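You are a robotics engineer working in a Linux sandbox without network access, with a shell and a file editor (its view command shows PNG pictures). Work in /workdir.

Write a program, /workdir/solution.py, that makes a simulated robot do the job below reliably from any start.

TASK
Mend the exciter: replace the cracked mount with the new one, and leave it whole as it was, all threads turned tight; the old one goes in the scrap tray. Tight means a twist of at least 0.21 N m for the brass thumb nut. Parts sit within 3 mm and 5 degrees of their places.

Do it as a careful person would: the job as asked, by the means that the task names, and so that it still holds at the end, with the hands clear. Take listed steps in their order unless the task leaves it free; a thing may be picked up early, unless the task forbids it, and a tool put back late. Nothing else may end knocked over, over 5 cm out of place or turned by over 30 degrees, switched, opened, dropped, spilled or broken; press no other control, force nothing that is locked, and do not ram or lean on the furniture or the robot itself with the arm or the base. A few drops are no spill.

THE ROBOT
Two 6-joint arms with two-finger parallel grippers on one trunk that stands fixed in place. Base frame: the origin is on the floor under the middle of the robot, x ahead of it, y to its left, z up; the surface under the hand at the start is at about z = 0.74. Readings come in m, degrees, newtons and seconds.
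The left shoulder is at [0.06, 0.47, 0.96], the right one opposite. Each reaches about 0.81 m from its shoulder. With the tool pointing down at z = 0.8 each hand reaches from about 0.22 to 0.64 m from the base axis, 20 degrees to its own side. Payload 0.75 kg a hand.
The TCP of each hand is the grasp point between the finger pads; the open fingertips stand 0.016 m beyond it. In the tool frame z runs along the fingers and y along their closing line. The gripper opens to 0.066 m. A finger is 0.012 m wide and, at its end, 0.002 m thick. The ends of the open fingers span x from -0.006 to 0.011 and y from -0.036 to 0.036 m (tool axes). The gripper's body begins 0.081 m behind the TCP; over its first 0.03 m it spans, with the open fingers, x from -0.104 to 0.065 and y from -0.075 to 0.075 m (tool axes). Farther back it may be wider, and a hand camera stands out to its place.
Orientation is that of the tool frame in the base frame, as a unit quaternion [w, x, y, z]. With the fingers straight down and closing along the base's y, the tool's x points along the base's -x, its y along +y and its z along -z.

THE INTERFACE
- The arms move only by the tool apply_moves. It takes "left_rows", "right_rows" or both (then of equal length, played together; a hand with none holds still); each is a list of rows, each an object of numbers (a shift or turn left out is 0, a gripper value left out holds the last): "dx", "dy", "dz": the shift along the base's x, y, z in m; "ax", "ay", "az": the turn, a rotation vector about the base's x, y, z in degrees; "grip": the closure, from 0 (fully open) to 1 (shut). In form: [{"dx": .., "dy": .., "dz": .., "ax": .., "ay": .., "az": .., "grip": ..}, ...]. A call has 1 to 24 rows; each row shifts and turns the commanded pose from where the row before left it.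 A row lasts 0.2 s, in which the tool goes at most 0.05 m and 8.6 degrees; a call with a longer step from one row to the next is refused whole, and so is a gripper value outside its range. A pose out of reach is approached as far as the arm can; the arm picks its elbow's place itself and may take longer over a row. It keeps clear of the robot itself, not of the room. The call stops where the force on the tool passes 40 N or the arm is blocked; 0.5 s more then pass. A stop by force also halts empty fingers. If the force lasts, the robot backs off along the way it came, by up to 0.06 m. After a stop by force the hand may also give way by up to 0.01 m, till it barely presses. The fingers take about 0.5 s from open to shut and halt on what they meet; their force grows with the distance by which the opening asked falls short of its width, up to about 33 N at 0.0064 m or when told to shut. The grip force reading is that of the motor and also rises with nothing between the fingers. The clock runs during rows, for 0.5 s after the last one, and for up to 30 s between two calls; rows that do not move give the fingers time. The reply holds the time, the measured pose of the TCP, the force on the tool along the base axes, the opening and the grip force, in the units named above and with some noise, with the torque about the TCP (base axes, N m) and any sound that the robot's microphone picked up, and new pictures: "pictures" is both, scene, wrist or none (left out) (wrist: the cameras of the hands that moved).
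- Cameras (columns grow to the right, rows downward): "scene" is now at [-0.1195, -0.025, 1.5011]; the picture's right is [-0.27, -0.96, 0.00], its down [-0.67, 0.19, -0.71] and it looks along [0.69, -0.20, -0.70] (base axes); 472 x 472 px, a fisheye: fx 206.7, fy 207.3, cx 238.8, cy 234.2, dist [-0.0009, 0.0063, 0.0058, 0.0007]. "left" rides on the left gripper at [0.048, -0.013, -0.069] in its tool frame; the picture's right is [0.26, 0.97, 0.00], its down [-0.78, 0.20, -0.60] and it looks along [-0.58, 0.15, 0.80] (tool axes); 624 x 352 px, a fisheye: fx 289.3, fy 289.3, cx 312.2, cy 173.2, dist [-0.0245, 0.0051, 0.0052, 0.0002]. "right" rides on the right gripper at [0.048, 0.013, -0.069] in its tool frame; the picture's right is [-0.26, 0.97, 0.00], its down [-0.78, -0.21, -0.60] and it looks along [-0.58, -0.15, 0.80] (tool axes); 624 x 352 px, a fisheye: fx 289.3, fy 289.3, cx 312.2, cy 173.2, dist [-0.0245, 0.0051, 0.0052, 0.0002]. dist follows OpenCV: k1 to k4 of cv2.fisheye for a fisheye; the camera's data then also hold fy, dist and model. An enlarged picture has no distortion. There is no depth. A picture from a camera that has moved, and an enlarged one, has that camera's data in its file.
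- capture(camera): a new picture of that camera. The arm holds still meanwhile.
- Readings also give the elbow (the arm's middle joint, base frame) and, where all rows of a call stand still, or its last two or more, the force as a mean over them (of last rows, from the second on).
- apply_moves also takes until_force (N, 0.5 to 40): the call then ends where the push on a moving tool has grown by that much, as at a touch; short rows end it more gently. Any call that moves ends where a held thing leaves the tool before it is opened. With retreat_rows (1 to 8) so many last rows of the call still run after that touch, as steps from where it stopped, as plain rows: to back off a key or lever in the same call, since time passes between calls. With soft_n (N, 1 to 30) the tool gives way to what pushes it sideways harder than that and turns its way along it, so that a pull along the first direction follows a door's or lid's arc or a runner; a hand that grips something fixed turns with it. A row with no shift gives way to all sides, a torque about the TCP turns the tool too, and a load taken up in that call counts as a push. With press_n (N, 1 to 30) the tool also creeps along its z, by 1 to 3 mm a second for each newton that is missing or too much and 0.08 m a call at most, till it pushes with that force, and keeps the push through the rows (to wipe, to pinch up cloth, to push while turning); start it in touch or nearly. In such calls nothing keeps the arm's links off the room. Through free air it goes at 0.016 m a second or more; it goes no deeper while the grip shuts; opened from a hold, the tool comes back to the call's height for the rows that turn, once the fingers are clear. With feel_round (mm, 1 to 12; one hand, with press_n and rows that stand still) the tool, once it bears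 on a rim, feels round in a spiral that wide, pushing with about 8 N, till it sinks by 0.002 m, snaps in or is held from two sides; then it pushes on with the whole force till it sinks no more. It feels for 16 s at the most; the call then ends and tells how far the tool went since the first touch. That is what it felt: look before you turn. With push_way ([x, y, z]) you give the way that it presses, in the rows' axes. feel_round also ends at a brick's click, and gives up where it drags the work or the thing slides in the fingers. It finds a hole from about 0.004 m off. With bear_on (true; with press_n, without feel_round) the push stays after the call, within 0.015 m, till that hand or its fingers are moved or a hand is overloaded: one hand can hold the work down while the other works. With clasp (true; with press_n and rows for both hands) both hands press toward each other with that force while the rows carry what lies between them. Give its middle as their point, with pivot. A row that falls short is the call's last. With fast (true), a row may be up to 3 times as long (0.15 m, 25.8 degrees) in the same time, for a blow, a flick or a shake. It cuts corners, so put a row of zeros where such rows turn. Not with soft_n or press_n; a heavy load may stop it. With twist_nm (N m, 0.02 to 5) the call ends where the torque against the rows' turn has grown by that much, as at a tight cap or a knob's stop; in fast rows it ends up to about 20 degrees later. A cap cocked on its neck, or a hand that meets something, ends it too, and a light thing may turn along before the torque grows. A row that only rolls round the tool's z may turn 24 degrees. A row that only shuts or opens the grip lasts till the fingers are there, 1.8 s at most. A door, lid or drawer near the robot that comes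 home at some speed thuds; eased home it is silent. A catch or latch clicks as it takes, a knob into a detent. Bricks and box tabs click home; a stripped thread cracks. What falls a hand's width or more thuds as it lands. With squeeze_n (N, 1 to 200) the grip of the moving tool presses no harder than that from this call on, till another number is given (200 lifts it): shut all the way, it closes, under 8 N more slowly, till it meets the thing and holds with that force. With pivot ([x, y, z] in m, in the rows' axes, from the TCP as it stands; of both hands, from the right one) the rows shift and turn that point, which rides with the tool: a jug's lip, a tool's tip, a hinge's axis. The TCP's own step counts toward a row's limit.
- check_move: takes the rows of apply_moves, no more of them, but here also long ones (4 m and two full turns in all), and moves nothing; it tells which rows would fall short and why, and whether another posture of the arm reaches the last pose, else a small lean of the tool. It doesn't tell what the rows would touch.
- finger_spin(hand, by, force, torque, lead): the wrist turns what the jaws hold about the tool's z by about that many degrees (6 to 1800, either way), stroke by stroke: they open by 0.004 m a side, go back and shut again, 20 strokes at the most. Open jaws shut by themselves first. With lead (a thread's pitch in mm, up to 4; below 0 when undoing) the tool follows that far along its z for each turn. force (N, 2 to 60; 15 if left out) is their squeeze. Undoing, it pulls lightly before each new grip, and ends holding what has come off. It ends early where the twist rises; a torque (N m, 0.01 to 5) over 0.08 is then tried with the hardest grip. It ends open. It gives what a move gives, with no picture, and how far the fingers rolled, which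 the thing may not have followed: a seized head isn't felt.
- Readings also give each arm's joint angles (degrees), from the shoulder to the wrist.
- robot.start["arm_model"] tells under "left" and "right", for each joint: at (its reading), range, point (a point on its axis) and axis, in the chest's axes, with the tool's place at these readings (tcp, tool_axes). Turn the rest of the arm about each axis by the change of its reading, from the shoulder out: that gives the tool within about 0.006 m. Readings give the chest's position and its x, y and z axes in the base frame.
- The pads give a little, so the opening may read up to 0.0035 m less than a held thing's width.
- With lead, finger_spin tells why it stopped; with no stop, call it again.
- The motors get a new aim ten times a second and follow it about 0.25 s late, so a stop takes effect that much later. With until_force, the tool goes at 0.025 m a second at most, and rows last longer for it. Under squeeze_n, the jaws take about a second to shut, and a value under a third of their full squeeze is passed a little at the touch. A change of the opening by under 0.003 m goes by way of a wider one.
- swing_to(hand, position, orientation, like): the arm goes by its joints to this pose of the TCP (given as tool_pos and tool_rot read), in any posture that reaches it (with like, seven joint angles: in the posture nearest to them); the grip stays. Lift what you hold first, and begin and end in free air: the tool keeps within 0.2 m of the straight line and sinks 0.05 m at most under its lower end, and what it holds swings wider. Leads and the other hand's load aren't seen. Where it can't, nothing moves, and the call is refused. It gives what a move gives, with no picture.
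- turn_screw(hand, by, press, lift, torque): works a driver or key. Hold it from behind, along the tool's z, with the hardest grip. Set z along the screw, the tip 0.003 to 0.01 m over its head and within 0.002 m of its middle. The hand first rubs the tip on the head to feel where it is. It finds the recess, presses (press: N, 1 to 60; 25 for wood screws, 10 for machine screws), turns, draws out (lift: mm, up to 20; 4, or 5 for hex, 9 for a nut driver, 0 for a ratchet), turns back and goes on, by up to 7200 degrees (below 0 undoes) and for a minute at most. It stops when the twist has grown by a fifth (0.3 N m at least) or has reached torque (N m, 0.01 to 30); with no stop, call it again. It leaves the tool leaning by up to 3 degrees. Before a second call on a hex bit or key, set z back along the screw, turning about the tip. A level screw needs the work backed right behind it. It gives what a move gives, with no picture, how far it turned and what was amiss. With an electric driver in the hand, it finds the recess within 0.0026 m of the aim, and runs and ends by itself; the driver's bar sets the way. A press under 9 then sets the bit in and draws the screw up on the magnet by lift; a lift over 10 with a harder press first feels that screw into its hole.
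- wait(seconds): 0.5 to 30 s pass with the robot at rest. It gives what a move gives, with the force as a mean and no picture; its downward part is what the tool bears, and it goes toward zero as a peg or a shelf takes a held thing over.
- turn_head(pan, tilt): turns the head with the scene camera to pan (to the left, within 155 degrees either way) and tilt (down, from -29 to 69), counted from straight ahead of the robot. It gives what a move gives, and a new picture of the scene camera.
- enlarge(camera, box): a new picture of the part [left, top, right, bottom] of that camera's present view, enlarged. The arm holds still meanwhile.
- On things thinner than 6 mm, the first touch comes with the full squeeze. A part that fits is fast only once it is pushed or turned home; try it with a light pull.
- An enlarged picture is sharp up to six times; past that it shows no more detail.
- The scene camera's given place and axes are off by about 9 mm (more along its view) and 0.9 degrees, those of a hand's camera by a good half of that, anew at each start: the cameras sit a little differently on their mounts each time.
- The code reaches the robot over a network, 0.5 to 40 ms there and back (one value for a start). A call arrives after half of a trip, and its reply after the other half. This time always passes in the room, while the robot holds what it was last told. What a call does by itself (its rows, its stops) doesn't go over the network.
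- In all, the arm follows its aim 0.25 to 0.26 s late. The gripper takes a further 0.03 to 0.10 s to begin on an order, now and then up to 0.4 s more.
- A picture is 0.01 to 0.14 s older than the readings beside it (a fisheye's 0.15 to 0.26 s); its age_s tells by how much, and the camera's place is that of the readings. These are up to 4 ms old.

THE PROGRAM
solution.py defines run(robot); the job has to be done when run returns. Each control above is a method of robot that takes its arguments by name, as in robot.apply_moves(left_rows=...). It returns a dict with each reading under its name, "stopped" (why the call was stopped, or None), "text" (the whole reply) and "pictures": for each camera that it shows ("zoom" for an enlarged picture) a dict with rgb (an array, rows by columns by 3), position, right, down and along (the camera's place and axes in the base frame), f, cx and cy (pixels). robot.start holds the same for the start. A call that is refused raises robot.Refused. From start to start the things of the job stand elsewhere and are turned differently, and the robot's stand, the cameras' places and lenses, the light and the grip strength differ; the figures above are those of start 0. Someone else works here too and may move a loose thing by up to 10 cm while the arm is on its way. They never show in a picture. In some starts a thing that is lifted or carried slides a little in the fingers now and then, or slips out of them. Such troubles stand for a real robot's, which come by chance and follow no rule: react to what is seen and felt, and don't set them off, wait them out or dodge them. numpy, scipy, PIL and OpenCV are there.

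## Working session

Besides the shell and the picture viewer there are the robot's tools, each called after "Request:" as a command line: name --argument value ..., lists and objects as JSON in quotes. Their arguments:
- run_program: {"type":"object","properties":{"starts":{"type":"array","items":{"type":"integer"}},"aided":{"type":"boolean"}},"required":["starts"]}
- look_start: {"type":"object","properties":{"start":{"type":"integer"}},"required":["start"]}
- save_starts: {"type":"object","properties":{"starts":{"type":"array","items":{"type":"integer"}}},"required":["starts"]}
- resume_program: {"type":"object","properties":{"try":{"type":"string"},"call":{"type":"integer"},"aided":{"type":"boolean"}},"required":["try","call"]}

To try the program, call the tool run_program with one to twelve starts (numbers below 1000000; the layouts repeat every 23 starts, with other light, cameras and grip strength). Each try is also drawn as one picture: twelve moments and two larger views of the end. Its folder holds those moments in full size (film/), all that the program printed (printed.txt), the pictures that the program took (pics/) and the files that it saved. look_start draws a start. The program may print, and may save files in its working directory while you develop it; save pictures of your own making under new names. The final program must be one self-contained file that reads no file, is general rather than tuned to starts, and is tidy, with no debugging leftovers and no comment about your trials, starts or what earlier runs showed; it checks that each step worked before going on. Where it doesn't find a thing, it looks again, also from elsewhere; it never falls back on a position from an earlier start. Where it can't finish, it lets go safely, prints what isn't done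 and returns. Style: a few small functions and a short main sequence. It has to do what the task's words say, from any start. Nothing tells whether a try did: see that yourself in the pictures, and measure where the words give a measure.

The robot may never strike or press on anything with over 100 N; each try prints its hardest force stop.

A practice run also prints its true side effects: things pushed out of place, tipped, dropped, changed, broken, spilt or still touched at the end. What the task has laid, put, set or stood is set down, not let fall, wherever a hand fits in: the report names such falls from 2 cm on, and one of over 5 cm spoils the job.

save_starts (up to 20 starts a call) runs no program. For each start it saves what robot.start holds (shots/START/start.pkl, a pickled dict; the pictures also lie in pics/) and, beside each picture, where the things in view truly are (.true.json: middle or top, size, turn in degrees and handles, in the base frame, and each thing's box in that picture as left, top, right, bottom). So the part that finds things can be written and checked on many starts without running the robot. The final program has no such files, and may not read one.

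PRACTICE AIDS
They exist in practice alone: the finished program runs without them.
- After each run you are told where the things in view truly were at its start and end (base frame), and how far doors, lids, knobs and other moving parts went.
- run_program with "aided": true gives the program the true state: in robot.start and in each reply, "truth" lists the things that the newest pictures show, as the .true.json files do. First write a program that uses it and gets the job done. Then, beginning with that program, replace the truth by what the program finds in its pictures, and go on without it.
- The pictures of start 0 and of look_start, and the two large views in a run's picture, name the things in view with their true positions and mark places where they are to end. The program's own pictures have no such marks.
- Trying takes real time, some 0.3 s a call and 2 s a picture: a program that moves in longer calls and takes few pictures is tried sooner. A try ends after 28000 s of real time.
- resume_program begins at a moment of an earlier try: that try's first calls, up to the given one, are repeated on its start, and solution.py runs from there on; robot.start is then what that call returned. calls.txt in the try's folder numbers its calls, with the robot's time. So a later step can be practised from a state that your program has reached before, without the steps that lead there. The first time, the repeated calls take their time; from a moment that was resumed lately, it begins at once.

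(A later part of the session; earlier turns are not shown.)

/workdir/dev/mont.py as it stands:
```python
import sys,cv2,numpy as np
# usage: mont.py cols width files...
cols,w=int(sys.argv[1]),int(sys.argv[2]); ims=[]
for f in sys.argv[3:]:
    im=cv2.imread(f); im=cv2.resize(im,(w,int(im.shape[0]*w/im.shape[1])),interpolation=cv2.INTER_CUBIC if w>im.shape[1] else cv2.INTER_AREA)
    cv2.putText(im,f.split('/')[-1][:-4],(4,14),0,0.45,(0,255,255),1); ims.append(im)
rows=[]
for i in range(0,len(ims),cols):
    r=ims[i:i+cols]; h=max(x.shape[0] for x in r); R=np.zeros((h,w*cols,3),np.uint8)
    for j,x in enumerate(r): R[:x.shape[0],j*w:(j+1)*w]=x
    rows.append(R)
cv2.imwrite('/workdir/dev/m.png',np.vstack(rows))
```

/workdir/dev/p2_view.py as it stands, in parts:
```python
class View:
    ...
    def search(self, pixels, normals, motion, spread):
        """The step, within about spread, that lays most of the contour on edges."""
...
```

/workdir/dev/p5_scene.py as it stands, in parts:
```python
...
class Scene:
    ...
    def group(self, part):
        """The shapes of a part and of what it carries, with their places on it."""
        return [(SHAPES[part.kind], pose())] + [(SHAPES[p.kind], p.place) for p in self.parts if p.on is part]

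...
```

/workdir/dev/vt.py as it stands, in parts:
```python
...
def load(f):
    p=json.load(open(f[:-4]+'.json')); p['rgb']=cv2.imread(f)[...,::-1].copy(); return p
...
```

```bash
cd /workdir/runs; for d in 034_start0 034_start12 034_start3; do echo == $d; awk '/STEP 1[58]/{f=1} /CHECKPOINT/{f=0} f' $d/notes.txt | grep 'STEP\|stroke\|TRUE\|GAUGE\|^tight\|STOP' | python -c "
import sys,re
out=[]
for l in sys.stdin:
    if 'TRUE' in l: out[-1]+=' n%d'%float(l.split()[-1])+' b'+l[l.index('['):l.index(']')+1].replace('.0','')
    elif 'stroke' in l or l.startswith('tight'): out.append(('T' if l.startswith('tight') else '')+'Tz'+re.search(r'Tz (\S+)',l).group(1)+' q'+re.search(r'q6 (\S+)',l).group(1))
    elif 'STOP' in l: out.append('STOP'+re.search(r'row (\d+)',l).group(1)+('t' if 'torque' in l else 'x'))
    elif 'GAUGE' in l: out.append('G'+l.split()[-1]+'\n')
    else: out.append('\n'+l.strip()+'\n')
print(' | '.join(out))
"; done; python ../dev/mont.py 2 624 034_start13/s096_lost.jpg 034_start13/s095*.jpg
```

```text
== 034_start0

STEP 15 tighten the left nut
 | Tz0.11 q32.8 n306 b[495 -85] | Tz0.07 q32.7 n247 b[495 -85] | Tz0.05 q33.3 n171 b[495 -85] | Tz0.06 q34.2 n119 b[495 -85] | Tz0.05 q33.2 n44 b[495 -85] | Tz0.05 q33.8 n351 b[495 -85] | Tz0.02 q34.3 n304 b[495 -85] | G6.02
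 | Tz0.05 q33.0 n243 b[495 -85] | Tz0.08 q32.7 n172 b[495 -85] | Tz0.09 q33.0 n126 b[495 -85] | Tz0.06 q33.2 n81 b[495 -85] | Tz0.03 q32.4 n21 b[495 -85] | Tz0.03 q33.3 n306 b[495 -85] | Tz0.05 q34.1 n261 b[495 -85] | G4.46
 | Tz0.04 q33.1 n211 b[495 -85] | Tz0.09 q33.6 n143 b[495 -85] | Tz0.07 q32.5 n82 b[495 -85] | Tz-0.01 q34.2 n35 b[495 -85] | Tz0.08 q34.3 n350 b[495 -85] | Tz-0.03 q34.0 n302 b[495 -85] | Tz0.06 q32.7 n235 b[495 -85] | G3.35
 | Tz0.05 q32.9 n172 b[495 -85] | Tz0.04 q33.8 n126 b[495 -85] | Tz0.05 q32.8 n72 b[495 -85] | Tz0.04 q33.3 n351 b[495 -85] | Tz0.06 q33.1 n306 b[495 -85] | Tz0.01 q33.0 n259 b[495 -85] | Tz0.11 q32.6 n205 b[495 -85] | G1.51
 | Tz0.06 q32.8 n127 b[495 -85] | Tz0.06 q33.6 n80 b[495 -85] | Tz0.08 q32.6 n25 b[495 -85] | Tz0.11 q34.1 n307 b[495 -85] | Tz0.05 q34.4 n261 b[495 -85] | Tz0.06 q34.3 n216 b[495 -85] | Tz0.06 q34.6 n170 b[495 -85] | G0.18
 | Tz0.12 q32.6 n127 b[495 -85] | Tz0.05 q34.2 n81 b[495 -85] | Tz0.04 q33.6 n37 b[495 -85] | STOP10t | Tz-0.13 q16.9 n10 b[495 -85] | G-0.37
 | Tz0.06 q8.3 n5 b[495 -85] | STOP11t | Tz-0.02 q29.2 n4 b[495 -85] | G-0.26
 | Tz0.13 q8.1 n0 b[495 -85] | Tz0.18 q32.6 n359 b[495 -85] | Tz0.24 q33.9 n358 b[495 -85] | Tz0.23 q32.6 n356 b[496 -85] | Tz0.20 q34.3 n356 b[496 -85] | Tz0.15 q33.6 n355 b[496 -85] | STOP8t | Tz-0.13 q1.7 n355 b[496 -85] | G-0.14
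 | STOP15t | Tz-0.19 q4.1 n352 b[496 -85] | TTz0.30 q9.1 n352 b[496 -85] | G-0.23
 | 
STEP 18 tighten the right nut
 | Tz0.01 q47.2 n298 b[496 -85] | Tz0.02 q47.0 n194 b[496 -85] | Tz0.00 q47.2 n97 b[496 -85] | Tz0.07 q47.3 n8 b[496 -85] | Tz0.05 q47.4 n278 b[496 -85] | G5.76
 | Tz0.05 q46.7 n189 b[496 -85] | Tz0.00 q47.9 n97 b[496 -85] | Tz0.00 q47.7 n7 b[496 -85] | Tz0.05 q46.8 n279 b[496 -85] | Tz-0.01 q47.7 n187 b[496 -85] | G4.07
 | Tz0.02 q46.6 n99 b[496 -85] | Tz0.07 q47.8 n7 b[496 -85] | Tz0.01 q48.0 n277 b[496 -85] | Tz0.09 q48.4 n187 b[496 -85] | Tz0.06 q47.3 n98 b[496 -85] | G2.32
 | Tz0.12 q46.8 n8 b[496 -85] | Tz0.04 q48.4 n276 b[496 -85] | Tz0.03 q48.0 n187 b[496 -85] | Tz0.06 q47.8 n96 b[496 -85] | Tz0.03 q48.0 n358 b[496 -85] | G0.71
 | Tz0.06 q47.2 n258 b[496 -85] | Tz-0.01 q48.1 n157 b[496 -85] | Tz0.06 q48.0 n53 b[496 -85] | STOP8t | Tz-0.11 q-4.0 n14 b[497 -85] | G0.03
 | Tz0.37 q8.6 n2 b[497 -85] | STOP5t | Tz0.00 q-33.0 n2 b[497 -85] | G0.10
 | Tz0.42 q8.5 n1 b[497 -85] | STOP6t | Tz0.06 q-27.8 n1 b[497 -85] | G0.14
 | Tz0.29 q9.3 n1 b[497 -85] | STOP6t | Tz-0.02 q-25.7 n0 b[497 -85] | G0.17
 | Tz0.11 q8.9 n0 b[497 -85] | STOP5t | Tz0.03 q-32.7 n0 b[497 -85] | G0.11
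 | Tz0.17 q9.0 n359 b[497 -84] | STOP5t | Tz0.02 q-29.6 n359 b[497 -84] | G0.13
 | Tz0.22 q9.1 n359 b[497 -85] | STOP5t | Tz0.02 q-32.1 n358 b[498 -85] | G0.13
 | Tz0.13 q9.5 n358 b[498 -84] | STOP12t | Tz-0.04 q18.8 n358 b[498 -84] | G0.19
 | Tz-0.03 q9.6 n357 b[499 -85] | STOP6t | Tz-0.01 q-31.7 n357 b[499 -85] | G0.19
 | Tz0.04 q10.1 n357 b[499 -85] | STOP5t | Tz-0.04 q-31.3 n357 b[499 -85] | G0.28
 | Tz0.00 q10.7 n356 b[499 -85] | STOP5t | Tz-0.05 q-31.0 n356 b[499 -85] | G0.29
 | Tz-0.04 q10.2 n356 b[499 -85] | STOP6t | Tz0.02 q-30.6 n356 b[500 -85] | G0.18
 | Tz-0.02 q10.0 n355 b[500 -85] | STOP6t | Tz-0.02 q-30.0 n355 b[500 -85] | G0.17
 | STOP5t | Tz-0.26 q-11.4 n355 b[500 -85] | TTz0.32 q-5.3 n355 b[500 -85] | G-0.14

== 034_start12

STEP 15 tighten the left nut
 | Tz0.02 q-43.7 n181 b[554 138] | Tz0.05 q-44.6 n82 b[554 138] | Tz0.10 q-44.2 n352 b[554 138] | Tz0.07 q-44.6 n257 b[554 138] | Tz0.03 q-44.6 n158 b[554 138] | G5.97
 | Tz0.02 q-43.8 n58 b[554 138] | Tz0.04 q-44.6 n318 b[554 138] | Tz0.06 q-45.3 n216 b[554 138] | Tz0.03 q-44.8 n127 b[554 138] | Tz0.01 q-45.0 n37 b[554 138] | G4.31
 | Tz0.05 q-43.8 n308 b[554 138] | Tz0.05 q-45.4 n216 b[554 138] | Tz0.04 q-43.9 n128 b[554 138] | Tz0.02 q-44.7 n37 b[554 138] | Tz0.02 q-44.9 n307 b[554 138] | G2.94
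 | Tz0.03 q-43.7 n218 b[554 138] | Tz0.07 q-45.1 n127 b[554 138] | Tz0.03 q-44.4 n37 b[554 138] | Tz0.08 q-44.6 n307 b[554 138] | Tz0.08 q-44.6 n217 b[554 138] | G1.14
 | Tz0.03 q-44.0 n127 b[554 138] | Tz0.10 q-44.1 n37 b[554 138] | Tz0.14 q-44.8 n307 b[554 138] | STOP7t | Tz-0.13 q19.1 n281 b[555 138] | G0.17
 | STOP13t | Tz0.03 q2.4 n266 b[555 138] | TTz0.58 q-3.2 n261 b[555 138] | G0.03
 | 
STEP 18 tighten the right nut
 | Tz0.07 q-29.6 n222 b[555 138] | Tz0.06 q-31.3 n175 b[555 138] | Tz0.07 q-30.3 n118 b[555 138] | Tz0.07 q-30.8 n41 b[555 138] | Tz0.02 q-31.0 n336 b[555 138] | Tz0.08 q-30.6 n266 b[555 138] | Tz0.07 q-30.4 n220 b[555 138] | G5.87
 | Tz0.03 q-29.6 n150 b[555 138] | Tz0.04 q-30.5 n86 b[555 138] | Tz0.05 q-31.5 n26 b[555 138] | Tz0.05 q-30.2 n311 b[555 138] | Tz0.06 q-31.3 n265 b[555 138] | Tz0.05 q-30.1 n206 b[555 138] | Tz0.06 q-30.4 n132 b[554 138] | G4.03
 | Tz0.02 q-30.2 n74 b[554 138] | Tz0.05 q-30.1 n356 b[554 138] | Tz0.05 q-31.2 n305 b[555 138] | Tz0.08 q-29.8 n227 b[555 138] | Tz0.07 q-30.0 n176 b[555 138] | Tz0.04 q-29.9 n120 b[555 138] | Tz0.07 q-29.9 n42 b[555 138] | G2.52
 | Tz0.05 q-30.1 n356 b[555 138] | Tz0.09 q-30.1 n292 b[555 138] | Tz0.07 q-31.0 n222 b[555 138] | Tz0.02 q-29.9 n176 b[555 138] | Tz0.09 q-30.5 n130 b[555 138] | Tz0.03 q-30.8 n79 b[555 138] | Tz0.07 q-29.8 n356 b[555 138] | G1.35
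 | Tz0.08 q-29.6 n292 b[555 138] | Tz0.07 q-30.6 n219 b[555 138] | Tz0.03 q-29.5 n155 b[555 138] | Tz0.10 q-30.6 n86 b[555 138] | Tz0.02 q-30.4 n40 b[555 138] | Tz0.08 q-30.5 n339 b[555 138] | STOP9t | Tz-0.07 q-10.9 n294 b[555 138] | G-0.55
 | Tz0.28 q-4.8 n289 b[555 138] | Tz0.08 q-31.9 n288 b[555 138] | STOP11t | Tz-0.01 q-24.5 n288 b[555 138] | G-0.81
 | Tz0.00 q-6.1 n286 b[555 138] | STOP4t | Tz-0.04 q27.6 n285 b[555 138] | G-0.79
 | Tz0.03 q-6.5 n283 b[555 138] | STOP5t | Tz-0.11 q17.4 n283 b[555 138] | G-0.74
 | Tz-0.05 q-5.4 n282 b[554 138] | STOP11t | Tz-0.10 q-14.8 n282 b[554 138] | G-0.67
 | Tz0.02 q-6.3 n280 b[554 138] | Tz0.17 q-30.3 n280 b[554 138] | Tz0.10 q-30.7 n280 b[555 138] | STOP5t | Tz-0.03 q19.6 n280 b[555 138] | G-0.68
 | STOP6t | Tz-0.12 q14.2 n279 b[555 138] | TTz0.26 q7.4 n279 b[555 138] | G-0.53

== 034_start3

STEP 15 tighten the left nut
 | Tz0.02 q-47.4 n203 b[497 15] | Tz0.07 q-48.7 n112 b[497 15] | Tz0.04 q-48.1 n22 b[497 15] | Tz0.08 q-47.5 n293 b[497 15] | Tz0.07 q-48.4 n202 b[497 15] | G6.99
 | Tz0.03 q-47.2 n114 b[497 14] | Tz0.05 q-48.2 n23 b[497 14] | Tz0.08 q-48.1 n294 b[497 14] | Tz0.06 q-48.5 n203 b[497 14] | Tz-0.01 q-47.3 n114 b[497 14] | G4.98
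 | Tz0.07 q-47.4 n24 b[497 14] | Tz0.08 q-48.8 n293 b[497 14] | Tz0.05 q-48.4 n203 b[497 14] | Tz0.03 q-48.3 n113 b[497 14] | Tz0.03 q-47.9 n23 b[498 14] | G3.71
 | Tz0.03 q-47.3 n294 b[498 14] | Tz0.07 q-48.8 n203 b[498 14] | Tz0.06 q-47.8 n114 b[498 14] | Tz0.03 q-48.2 n23 b[498 14] | Tz0.08 q-48.6 n293 b[498 14] | G2.07
 | Tz0.10 q-47.7 n204 b[498 14] | Tz0.12 q-47.6 n113 b[498 14] | Tz0.12 q-48.9 n23 b[498 14] | Tz0.23 q-47.8 n295 b[498 14] | STOP5t | Tz-0.22 q34.2 n283 b[498 14] | G0.38
 | Tz0.04 q-9.8 n278 b[498 14] | STOP7t | Tz0.01 q24.7 n278 b[498 14] | G0.38
 | STOP5t | Tz-0.17 q11.7 n276 b[498 14] | TTz0.48 q6.0 n273 b[498 14] | G0.06
 | 
STEP 18 tighten the right nut
 | Tz0.08 q48.3 n154 b[498 14] | Tz0.07 q50.1 n62 b[498 14] | Tz0.09 q49.7 n333 b[498 14] | Tz0.04 q49.3 n243 b[498 14] | Tz0.03 q49.9 n152 b[498 14] | G6.03
 | Tz0.09 q48.4 n64 b[498 14] | Tz0.03 q49.5 n333 b[498 14] | Tz0.06 q47.8 n245 b[498 14] | Tz0.08 q49.7 n152 b[498 14] | Tz0.02 q48.6 n63 b[498 14] | G4.41
 | Tz0.01 q47.9 n334 b[498 14] | Tz0.06 q49.8 n242 b[498 14] | Tz0.03 q48.4 n154 b[499 14] | Tz0.07 q49.4 n63 b[499 14] | Tz0.05 q49.2 n332 b[499 15] | G3.06
 | Tz0.03 q48.0 n243 b[499 15] | Tz0.05 q48.0 n153 b[499 15] | Tz0.04 q49.0 n62 b[499 15] | Tz0.04 q49.2 n332 b[499 15] | Tz0.00 q49.5 n241 b[499 15] | G1.30
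 | Tz0.07 q48.1 n153 b[499 15] | Tz0.02 q49.2 n62 b[500 15] | Tz0.10 q49.3 n332 b[500 15] | Tz0.18 q48.7 n243 b[500 15] | STOP11t | Tz-0.01 q18.8 n232 b[500 15] | G0.16
 | Tz0.08 q10.2 n227 b[500 15] | STOP7t | Tz-0.01 q-18.4 n227 b[500 15] | G0.16
 | Tz0.11 q10.3 n225 b[500 15] | STOP13t | Tz-0.06 q30.9 n225 b[500 15] | G0.11
 | STOP6t | Tz-0.09 q-9.5 n223 b[501 15] | TTz0.40 q-3.2 n223 b[501 15] | G-0.04
```

View /workdir/dev/m.png

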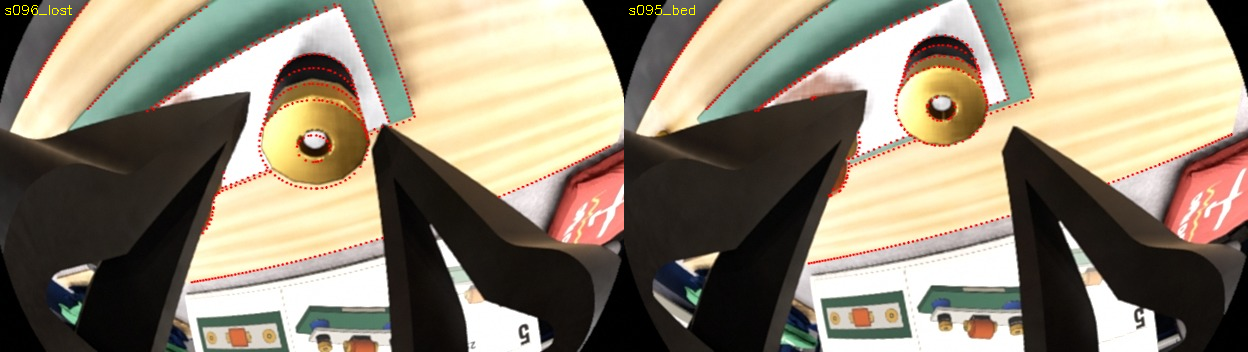

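```bash
cd /workdir/runs; cat > ../dev/over.py <<'E'
# how far past 6 turns each nut was screwed, from the live truth
import pickle, sys, numpy as np
for d in sys.argv[1:]:
    L=pickle.load(open(d+'/log.pkl','rb')); hist={1:[], -1:[]}
    for n,kw,r in L:
        T=r.get('truth') or []; bed=[t for t in T if t['name']=='exciter bed']
        if not bed: continue
        b=bed[0]
        for t in T:
            if t['name']!='brass thumb nut': continue
            dx,dy=np.array(t['centre'][:2])-b['centre'][:2]
            if abs(np.hypot(dx,dy)-0.078)<0.003 and t['centre'][2]>0.815: hist[1 if dy>0 else -1].append((r['clock'],t['centre'][2],(t['yaw']-b['yaw'])%360))
    for s,h in hist.items():
        k=max([i for i,x in enumerate(h) if x[1]>0.83], default=None)
        if k is None: continue
        h=h[k+1:]; y=np.array([x[2] for x in h]); dd=-((np.diff(y)+180)%360-180)
        k0=next((i for i,v in enumerate(dd) if v>20), None)
        if k0 is None: continue
        c=np.cumsum(dd[k0:])-2160; u=[int(v) for i,v in enumerate(c) if v>-70 and (i==0 or v!=c[i-1])]
        print(d,'left' if s>0 else 'right','pre',int(dd[:k0].sum()),'past 6 turns:',u)
E
python ../dev/over.py 030_start11 034_start0 034_start12 034_start3
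```

```text
030_start11 left pre 0 past 6 turns: [4, 20, 19, 20, 22, 23, 24, 23, 24, 23, 24, 23]
030_start11 right pre 0 past 6 turns: [5, 6, 23, 24, 25, 26]Traceback (most recent call last):
  File "/workdir/runs/../dev/over.py", line 12, in <module>
    if abs(np.hypot(dx,dy)-0.078)<0.003 and t['centre'][2]>0.815: hist[1 if dy>0 else -1].append((r['clock'],t['centre'][2],(t['yaw']-b['yaw'])%360))
                                                                                                  ~^^^^^^^^^
KeyError: 'clock'
```

```bash
cd /workdir/runs; sed -i "s/r\['clock'\]/0/" ../dev/over.py; python ../dev/over.py 034_start0 034_start12 034_start3
```

```text
034_start0 left pre 0 past 6 turns: [-61, -17, -16, 10, 15, 16, 20, 21, 22, 24, 25, 28]
034_start0 right pre 0 past 6 turns: [-16, 23, 35, 36, 37, 38, 39, 40, 41, 42]
034_start12 left pre 0 past 6 turns: [-20, 6, 21, 26, 25]
034_start12 right pre 0 past 6 turns: [-39, 6, 11, 12, 14, 15, 17, 18, 20, 21]
034_start3 left pre 0 past 6 turns: [1, 13, 18, 20, 23, 22, 23]
034_start3 right pre 0 past 6 turns: [4, 15, 20, 22, 24]
```

```bash
cd /workdir/runs; cat > ../dev/sumr.py <<'E'
# compact summary of a run's notes
import sys, re
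for d in sys.argv[1:]:
    print('==', d); line=''; feel=0; low=9
    for l in open(d+'/notes.txt'):
        w=l.split()
        if not w: continue
        if w[0]=='STEP': line=f'{w[1]:>2} {" ".join(w[-2:])}:'; low=9
        elif w[0]=='PLAN': m=re.search(r'\] (\S+) (\S+) (\S+)',l); line+=f' P({m[1][:-3]},{m[2][0]},{m[3].split(".")[0]})'
        elif w[0]=='SPOT' and 'platform' not in l or w[0]=='SPOT' and 'platform' in line: m=re.search(r'\[(\S+) (\S+)\]',l); line+=f' @{m[1][:-2]},{m[2][:-2]}'
        elif w[0]=='feel': feel+=1
        elif w[0]=='WHERE' and feel: line+=f' f{feel}'; feel=0
        elif w[0]=='GAUGE': line+=' '+w[-1][:-1]
        elif w[0]=='NIP': line+=' NIP'+w[1]
        elif w[0]=='TROUBLE': line+=' !'+('slip' if 'left the tool' in l else ' '.join(w[2:])[:50])+'!'
        elif w[0]=='seek': line+='' if line.endswith('s') else ' s'
        elif w[0]=='look': low=min(low,float(w[-1]))
        elif w[0]=='CHECKPOINT':
            if int(w[1])>3 or '!' in line: print(line, f'[c{w[3]} L{low:.2f}]')
            line=''
    if line: print(line[:600])
E
python ../dev/sumr.py 034_start0 034_start12 034_start13 034_start3
```

```text
== 034_start0
 4 right nut: 1.6 3.3 4.1 5.6 6.2 6.5 @10,-150 P(7,r,10) [c121 L0.60]
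 5 right bush: @-80,80 P(10,r,15) [c144 L0.57]
 6 left nut: 1.2 2.4 3.5 4.7 6.0 7.1 7.3 @-0,180 P(7,l,25) [c306 L0.60]
 7 left bush: @50,230 P(13,l,25) [c329 L0.67]
 8 the platform: @90,-220 P(4,r,25) [c351 L0.60]
 9 cracked mount: [c354 L9.00]
10 the tray: P(2,r,25) [c379 L0.62]
11 new mount: @-50,230 P(3,l,37) P(3,l,30) !slip! s P(3,l,30) !slip! s P(3,l,30) f2 0.2 [c466 L0.58]
12 the platform: P(4,r,15) f14 f2 0.3 [c523 L0.69]
13 left bush: P(7,l,25) f5 -0.1 [c557 L0.59]
14 left nut: P(7,l,25) f14 f14 f3 7.1 [c636 L0.55]
15 left nut: 6.0 4.4 3.3 1.5 0.1 -0.3 -0.2 -0.1 -0.2 [c792 L0.68]
16 right bush: P(5,r,15) f2 -0.8 [c820 L0.57]
17 right nut: P(6,r,10) f4 5.9 [c853 L0.55]
18 right nut: 5.7 4.0 2.3 0.7 0.0 0.1 0.1 0.1 0.1 0.1 0.1 0.1 0.1 0.2 0.2 0.1 0.1 -0.1 [c1038 L0.66]
== 034_start12
 4 right nut: 1.2 2.8 3.6 5.2 6.9 6.9 @-40,170 P(7,l,25) [c155 L0.67]
 5 right bush: @80,300 P(13,l,25) [c177 L0.79]
 6 left nut: 1.6 3.0 4.5 6.2 7.1 7.0 @-10,300 P(5,l,15) [c297 L0.76]
 7 left bush: @10,150 P(10,l,15) [c319 L0.76]
 8 the platform: @80,180 P(6,l,15) [c342 L0.77]
 9 cracked mount: [c345 L9.00]
10 the tray: @-80,-150 P(0,l,20) P(4,r,25) [c396 L0.61]
11 new mount: P(0,l,15) f4 1.0 [c431 L0.70]
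12 the platform: P(5,l,30) !slip! s P(4,l,25) f1 0.0 [c474 L0.77]
13 left bush: P(5,l,15) f5 -0.2 [c507 L0.69]
14 left nut: P(5,l,15) f10 6.5 [c550 L0.70]
15 left nut: 5.9 4.3 2.9 1.1 0.1 0.0 [c635 L0.69]
16 right bush: P(7,l,25) f2 -0.3 [c665 L0.64]
17 right nut: P(7,l,25) f7 6.5 [c702 L0.63]
18 right nut: 5.8 4.0 2.5 1.3 -0.5 -0.8 -0.7 -0.7 -0.6 -0.6 -0.5 [c867 L0.60]
== 034_start13
 4 right nut: 1.8 3.1 4.9 6.6 7.8 7.9 @80,-220 P(5,r,15) [c139 L0.71]
 5 right bush: @90,-290 P(9,r,15) [c163 L0.74]
 6 left nut: 1.4 2.9 4.5 5.7 6.2 6.2 @-20,180 P(5,l,15) [c285 L0.59]
 7 left bush: @-40,250 P(9,l,10) [c307 L0.77]
 8 the platform: @100,180 P(4,l,30) [c330 L0.62]
 9 cracked mount: [c333 L9.00]
10 the tray: @-80,-30 P(0,l,20) P(1,r,20) [c379 L0.62]
11 new mount: @-0,300 P(3,l,23) P(0,l,15) f3 0.9 [c434 L0.66]
12 the platform: P(15,l,20) f3 -0.0 [c469 L0.65]
13 left bush: P(5,l,15) f5 -0.2 [c502 L0.65]
14 left nut: P(5,l,15) f4 7.1 [c536 L0.59]
15 left nut: !the bed is not where it was! s !the bed is not where it was! s !the bed is not where it was! s !the bed is not where it was! s !the bed is not where it was! s !the bed is not where it was! s !the bed is not where it was! s !the bed is not where it was! s !the bed is not where it was! s !the bed is not where it was!
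== 034_start3
 4 right nut: 1.6 2.9 4.6 6.1 6.7 6.9 @80,-190 P(5,r,15) [c126 L0.73]
 5 right bush: @100,-260 P(9,r,15) [c149 L0.76]
 6 left nut: 1.7 3.0 4.6 5.8 7.0 6.9 @-0,180 P(5,l,15) [c263 L0.70]
 7 left bush: @-20,250 P(9,l,10) [c285 L0.80]
 8 the platform: @100,170 P(5,l,35) [c306 L0.70]
 9 cracked mount: [c309 L9.00]
10 the tray: @-80,-10 P(0,l,20) P(1,r,15) [c355 L0.70]
11 new mount: P(1,l,15) f2 0.8 [c386 L0.69]
12 the platform: P(15,l,25) !the platform does not come up! @80,220 P(22,l,20) f2 0.0 [c447 L0.70]
13 left bush: P(5,l,15) f2 0.1 [c476 L0.71]
14 left nut: P(5,l,15) f7 7.3 [c514 L0.66]
15 left nut: 6.9 4.9 3.7 2.0 0.3 0.3 0.0 [c605 L0.72]
16 right bush: P(5,r,15) f2 -0.2 [c636 L0.74]
17 right nut: P(5,r,15) f2 7.3 [c667 L0.76]
18 right nut: 6.0 4.4 3.0 1.3 0.1 0.1 0.1 -0.0 [c767 L0.78]
```

```bash
cd /workdir/runs; awk '/STEP 12/,/TROUBLE/' 034_start3/notes.txt | cut -c1-210 | tail -12; echo; awk '/STEP 11/,/STEP 12/' 034_start0/notes.txt | grep -v '^   mv\|^look\|shot\|settle' | cut -c1-160 | head -50; grep 'STEP 12' -A40 034_start0/notes.txt | grep -v '^   mv\|^look\|shot\|settle' | cut -c1-160
```

```text
  shot 66
   settle 0 [-1.2 -0.7 -37.5 -0.1 0.3 -0.0]
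   mv l - short [0.1 -0.0 -0.3 -0.3 0.6 0.4] ways [1.0 1.0] dq [3.3 1.5] q3 55 sag [-1.7 -0.3 -0.1] fr [1.3 0.5 0.3] miss [-0.6 -0.2 1.4 0.2 0.2 -0.1] 
   settle 0 [-0.6 -0.2 1.4 0.2 0.2 -0.1]
at l tip [104.4 167.2 22.7] z [6.3 -23.6] F [5.0 -1.2 4.1] Tz -0.22 gap 55.50 0.00 q6 -63.3 t 791.9 
shut l tip [104.1 166.9 22.2] z [6.3 -23.6] F [-9.5 3.8 4.4] Tz 0.09 gap 40.40 32.70 q6 -63.3 t 793.2 
   mv l - short [0.0 -0.7 -1.9 -0.0 1.2 0.3] ways [0.0 -1.0] dq [0.7 -20.5] q3 33 sag [-1.7 -0.3 -0.1] fr [1.3 0.5 0.3] miss [2.4 -1.0 17.5 -2.8 -7.1 -0.1] [0.0 -0.8 -0.9 -0.0 0.4 0.1]
lifted l tip [100.3 168.6 115.0] z [-0.1 -21.0] F [1.7 -1.5 -11.4] Tz 0.08 gap 40.40 33.10 q6 -51.9 t 797.4 
look left [0.2 0.2 0.1 0.2 0.2 -0.0] 0.82
  locate platform [-0.0 0.5 0.9 -0.3 0.5 0.1] -> [97.1 170.8 94.4] 0.68
  shot 67
TROUBLE put_on the platform does not come up

STEP 11 put on the new mount
SPOT new mount 7.50 [-50.0 230.0] 0.00
PLAN new mount [-50.0 230.0 0.0] 3.71 left 37.17 -0.33 -40.13
  locate new mount [-0.6 2.6 1.3 0.0 2.3 -0.2] -> [-109.1 204.4 -1.5] 0.96
  locate new mount [-0.3 -0.1 -0.9 -0.1 -0.1 -0.3] -> [-109.4 204.3 -2.5] 0.90
at l tip [-114.6 204.6 9.9] z [34.8 -0.3] F [-3.2 7.1 4.7] Tz 0.16 gap 53.90 0.10 q6 116.8 t 772.4 
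shut l tip [-114.6 204.1 9.9] z [34.8 -0.4] F [-3.9 7.9 3.9] Tz 0.04 gap 38.40 32.80 q6 116.8 t 773.7 
lifted l tip [-115.4 205.0 119.0] z [34.6 0.0] F [0.1 0.1 -7.8] Tz -0.21 gap 38.40 33.50 q6 94.9 t 777.9 
  locate new mount [0.7 -0.1 0.0 0.1 -0.6 -0.1] -> [-108.5 204.8 107.1] 0.86
  locate new mount [-0.2 0.1 -0.1 0.2 -0.0 -0.1] -> [-50.4 231.7 18.5] 0.82
down l tip [-48.3 229.5 14.5] z [10.3 -8.6] F [-7.5 6.5 8.4] Tz -0.07 gap 38.40 33.10 q6 1.0 t 788.9 
  part [2.0 -0.5 0.7] 0.42
  locate new mount [0.5 -0.0 0.2 -0.0 -0.0 -0.0] -> [-47.6 229.5 0.2] 0.81
PLAN new mount [2.9 78.4 80.6] 3.05 left 30 -10.00 -47.43
  locate new mount [-0.7 0.5 0.1 -0.0 -0.0 0.0] -> [-48.2 230.0 0.3] 0.87
  locate new mount [-0.1 -0.2 0.0 -0.0 -0.0 0.0] -> [-48.4 229.8 0.3] 0.84
at l tip [-47.9 229.4 13.0] z [28.1 -5.0] F [-6.6 7.3 4.2] Tz 0.08 gap 53.40 0.10 q6 79.3 t 810.7 
shut l tip [-46.4 228.6 14.0] z [28.4 -5.0] F [-3.4 4.2 2.6] Tz 0.18 gap 37.80 33.30 q6 80.2 t 812.0 
STOPPED stopped in row 14 (left hand): the held thing left the tool; the commanded pose is now the measured one
TROUBLE put_on the left hand was stopped in row 14 (left hand): the held thing left the tool; the commanded pose is now the measured one
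  seek new mount 0.31 0.45 [-70.7 233.9 21.1] 93.22
  seek new mount 0.33 0.40 [-64.7 239.9 6.8] 21.68
  seek new mount 0.36 0.20 [-59.7 248.9 8.5] 23.59
  seek new mount 0.38 0.43 [-54.4 239.8 8.1] 22.03
  seek new mount 0.52 0.95 [-53.8 241.3 -0.0] 0.00
  face -4.4399414
PLAN new mount [2.9 78.4 80.6] 3.11 left 30 -9.41 -47.43
  locate new mount [0.4 1.4 0.1 -0.0 -0.0 -0.0] -> [-53.3 242.7 0.1] 0.88
  locate new mount [0.1 -0.0 -0.0 -0.0 -0.0 -0.0] -> [-53.3 242.7 0.1] 0.81
at l tip [-53.1 241.9 13.3] z [28.3 -4.7] F [-7.4 6.3 3.8] Tz 0.15 gap 54.00 0.00 q6 82.4 t 843.1 
shut l tip [-52.6 241.7 13.6] z [28.2 -4.8] F [-7.1 5.7 4.9] Tz 0.07 gap 35.90 32.40 q6 81.9 t 844.4 
STOPPED stopped in row 10 (left hand): the held thing left the tool; the commanded pose is now the measured one
TROUBLE put_on the left hand was stopped in row 10 (left hand): the held thing left the tool; the commanded pose is now the measured one
  seek new mount 0.34 0.26 [-64.5 245.5 8.1] 23.24
  seek new mount 0.34 0.45 [-76.6 237.8 20.1] 94.47
  seek new mount 0.35 0.37 [-71.4 237.6 7.3] 23.67
  seek new mount 0.37 0.61 [-62.3 237.5 7.7] 9.26
  seek new mount 0.49 0.95 [-59.1 238.9 -0.0] 0.00
  face -4.4924316
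PLAN new mount [2.9 78.4 80.6] 3.12 left 30 -70.02 -47.43
  locate new mount [1.9 -0.4 0.1 -0.0 -0.0 -0.0] -> [-57.1 238.4 0.1] 0.65
  locate new mount [-0.4 0.1 0.1 -0.0 -0.0 -0.0] -> [-57.5 238.5 0.2] 0.67
at l tip [-56.7 238.0 12.6] z [9.8 -27.1] F [0.8 -0.4 3.9] Tz -0.18 gap 54.10 0.10 q6 -84.8 t 874.2 
shut l tip [-56.0 238.2 12.4] z [10.1 -26.9] F [3.4 -0.1 6.2] Tz -0.21 gap 38.20 33.00 q6 -84.4 t 875.5 
lifted l tip [-57.7 239.7 120.0] z [9.8 -26.8] F [-1.4 -0.2 -7.6] Tz 0.10 gap 38.20 32.90 q6 -60.5 t 879.6 
  locate new mount [1.4 0.5 -0.3 -0.8 -0.1 -0.0] -> [-57.5 240.5 107.6] 0.76
  locate bed [-1.4 1.8 0.0 -0.0 0.0 0.6] -> [0.6 2.2 1.6] 0.59
  locate new mount [-0.1 0.2 0.0 0.1 -0.1 -0.0] -> [3.6 78.5 106.0] 0.78
  locate bed [0.6 -0.3 -0.0 -0.0 0.0 0.1] -> [1.2 1.9 1.6] 0.61
  locate new mount [0.0 -0.1 -0.2 -0.0 0.3 -0.0] -> [0.7 80.0 88.0] 0.75
STEP 12 put on the platform
PLAN platform [1.7 1.8 80.6] 4.67 right 15 74.66 90.33
  locate platform [0.6 1.1 -0.3 -0.0 -0.0 0.0] -> [91.6 -218.6 -0.7] 0.66
  locate platform [0.4 0.5 -0.6 -0.0 0.0 0.1] -> [92.0 -218.2 -1.3] 0.70
at r tip [91.9 -217.9 22.2] z [4.2 14.2] F [2.2 -0.7 3.9] Tz 0.07 gap 55.70 0.10 q6 -73.7 t 931.6 
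shut r tip [91.9 -218.2 22.0] z [4.2 14.2] F [-9.5 -1.6 4.0] Tz -0.13 gap 41.10 32.70 q6 -73.6 t 933.0 
lifted r tip [91.3 -219.7 140.0] z [-5.9 11.9] F [-8.7 -2.0 -7.3] Tz -0.09 gap 41.10 32.70 q6 -64.5 t 937.3 
  locate platform [-0.8 0.3 -0.1 0.3 1.2 -0.4] -> [85.4 -219.7 117.6] 0.67
  bed hidden
  locate platform [-2.0 1.3 2.0 1.9 3.5 -0.7] -> [39.5 -108.3 107.9] 0.67
  bed hidden
  locate platform [-0.4 -0.2 0.2 -0.3 0.7 0.0] -> [-0.7 0.9 86.3] 0.65
  WHERE [-2.8 -1.7 5.1] [3.9 3.1] 0.16 F [10.0 7.0 -3.6] gap 40.40 953.30
   feel 0 [-0.0 0.9 1.6 -3.0 3.6 0.1] [0.0 0.0] [10.6 7.9 -2.6]
   feel 1 [-0.5 0.6 1.3 -2.8 3.4 0.1] [-0.0 0.0] [16.2 13.5 1.6]
   feel 2 [-0.6 0.4 1.3 -2.8 3.4 0.1] [0.0 -0.0] [12.5 10.3 -1.0]
   feel 3 [-0.4 0.1 1.3 -2.8 3.4 0.1] [0.2 0.2] [15.1 11.2 1.6]
```

```bash
cd /workdir; ls runs/034_start0/pics | head -8; python dev/mont.py 3 520 runs/034_start0/pics/00[0-9]_zoom.png runs/034_start12/pics/00[0-9]_zoom.png 2>&1 | tail -2; ls runs/034_start12/pics | head -8
```

```text
000_left.json
000_left.png
000_right.json
000_right.png
000_scene.json
000_scene.png
007_scene.json
007_scene.png
000_left.json
000_left.png
000_right.json
000_right.png
000_scene.json
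000_scene.png
007_scene.json
007_scene.png
```

```bash
cd /workdir/dev; wc -l p*.py dbg.py build.sh; cat build.sh; cat p1_geom.py
```

```text
   92 p1_geom.py
  148 p2_view.py
   61 p3_parts.py
  254 p4_hand.py
  272 p5_scene.py
  113 p6_plan.py
  350 p7_work.py
   17 plot.py
   70 dbg.py
    5 build.sh
 1382 total
#!/bin/bash
# build.sh [checkpoint file|-] [last step] [extra files]: development build
cd /workdir/dev; r=${1:--}; s=${2:-99}; shift; shift
{ cat p[0-9]_*.py dbg.py; echo "RESUME, STOP = '${r/#-/}', $s"; for f in "$@"; do cat $f; done; } > ../solution.py
python -m py_compile ../solution.py
from collections import namedtuple
from itertools import product
from operator import itemgetter

import cv2
import numpy as np
from scipy.spatial import ConvexHull
from scipy.spatial.transform import Rotation

# ---------------------------------------------------------------- poses (4 x 4, metres and degrees)


def turn(vector):
    return Rotation.from_rotvec(vector, degrees=True).as_matrix()


def angles(matrix):
    return Rotation.from_matrix(matrix[:3, :3]).as_rotvec(degrees=True)


def pose(place=(0, 0, 0), axes=np.eye(3)):
    matrix = np.eye(4)
    matrix[:3, :3], matrix[:3, 3] = axes, place
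    return matrix


def carry(frame, points):
    return np.asarray(points) @ frame[:3, :3].T + frame[:3, 3]


def nudged(frame, step):
    """The frame shifted by step[:3] and turned about its origin by step[3:], both in the outer axes."""
    return pose(frame[:3, 3] + step[:3], turn(step[3:]) @ frame[:3, :3])


def raised(frame, height):
    return pose(frame[:3, 3] + [0, 0, height], frame[:3, :3])


def heading_of(vector):
    return np.degrees(np.arctan2(vector[1], vector[0]))


def tilt_of(frame):
    return np.degrees(np.arccos(np.clip(frame[2, 2], -1, 1)))


def offset(frame, origin):
    """The step that takes origin to frame."""
    return np.r_[frame[:3, 3] - origin[:3, 3], angles(frame[:3, :3] @ origin[:3, :3].T)]


inv, norm, first = np.linalg.inv, np.linalg.norm, itemgetter(0)


class Solid:
    """A convex piece of a thing, given by its corners. A drawn one shows its edges, a firm one is in the way."""

    def __init__(self, corners, drawn=True, firm=True):
        hull = ConvexHull(corners)
        self.drawn, self.firm = drawn, firm
        self.planes, face = np.unique(hull.equations.round(6) + 0.0, axis=0, return_inverse=True)
        edges = [(*np.delete(simplex, k), face[i], face[j]) for i, simplex in enumerate(hull.simplices)
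                 for k, j in enumerate(hull.neighbors[i]) if face[i] < face[j]]
        edges = np.array(edges)
        self.ends, self.sides = hull.points[edges[:, :2]], edges[:, 2:]
        self.sharp = np.einsum("ij,ij->i", *self.planes[self.sides.T, :3]) < 0.8

    def outline(self, eye):
        """The edges that face the eye: the silhouette and the creases."""
        facing = (self.planes @ np.r_[eye, 1] > 0)[self.sides].sum(1)
        return self.ends[(facing == 1) | (facing == 2) & self.sharp]

    def hides(self, eye, points, skin=0.0003):
        start = self.planes @ np.r_[eye, 1] + skin
        slope = (points - eye) @ self.planes[:, :3].T
        cross = -start / np.where(np.abs(slope) < 1e-12, 1e-12, slope)
        enter = np.where(slope < 0, cross, 0).max(1)
        return enter < np.where(slope >= 0, cross, 1).min(1).clip(max=1)


def box(x, y, low, high, at=(0, 0), rounded=0, **kind):
    arc = rounded * (1 - np.array([(1, 0), (0.866, 0.5), (0.5, 0.866), (0, 1)]))
    return Solid([(at[0] + a * (x / 2 - dx), at[1] + b * (y / 2 - dy), z)
                  for a in (-1, 1) for b in (-1, 1) for dx, dy in arc for z in (low, high)], **kind)


def lathe(*rings, at=(0, 0), lying=None):
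    """A round solid through rings of (radius, height); lying puts its axis along y at that height."""
    spoke = np.linspace(0, 2 * np.pi, 32, endpoint=False)
    points = np.array([(at[0] + r * np.cos(a), at[1] + r * np.sin(a), h) for r, h in rings for a in spoke])
    return Solid(points if lying is None else points[:, [0, 2, 1]] + [0, 0, lying])
```

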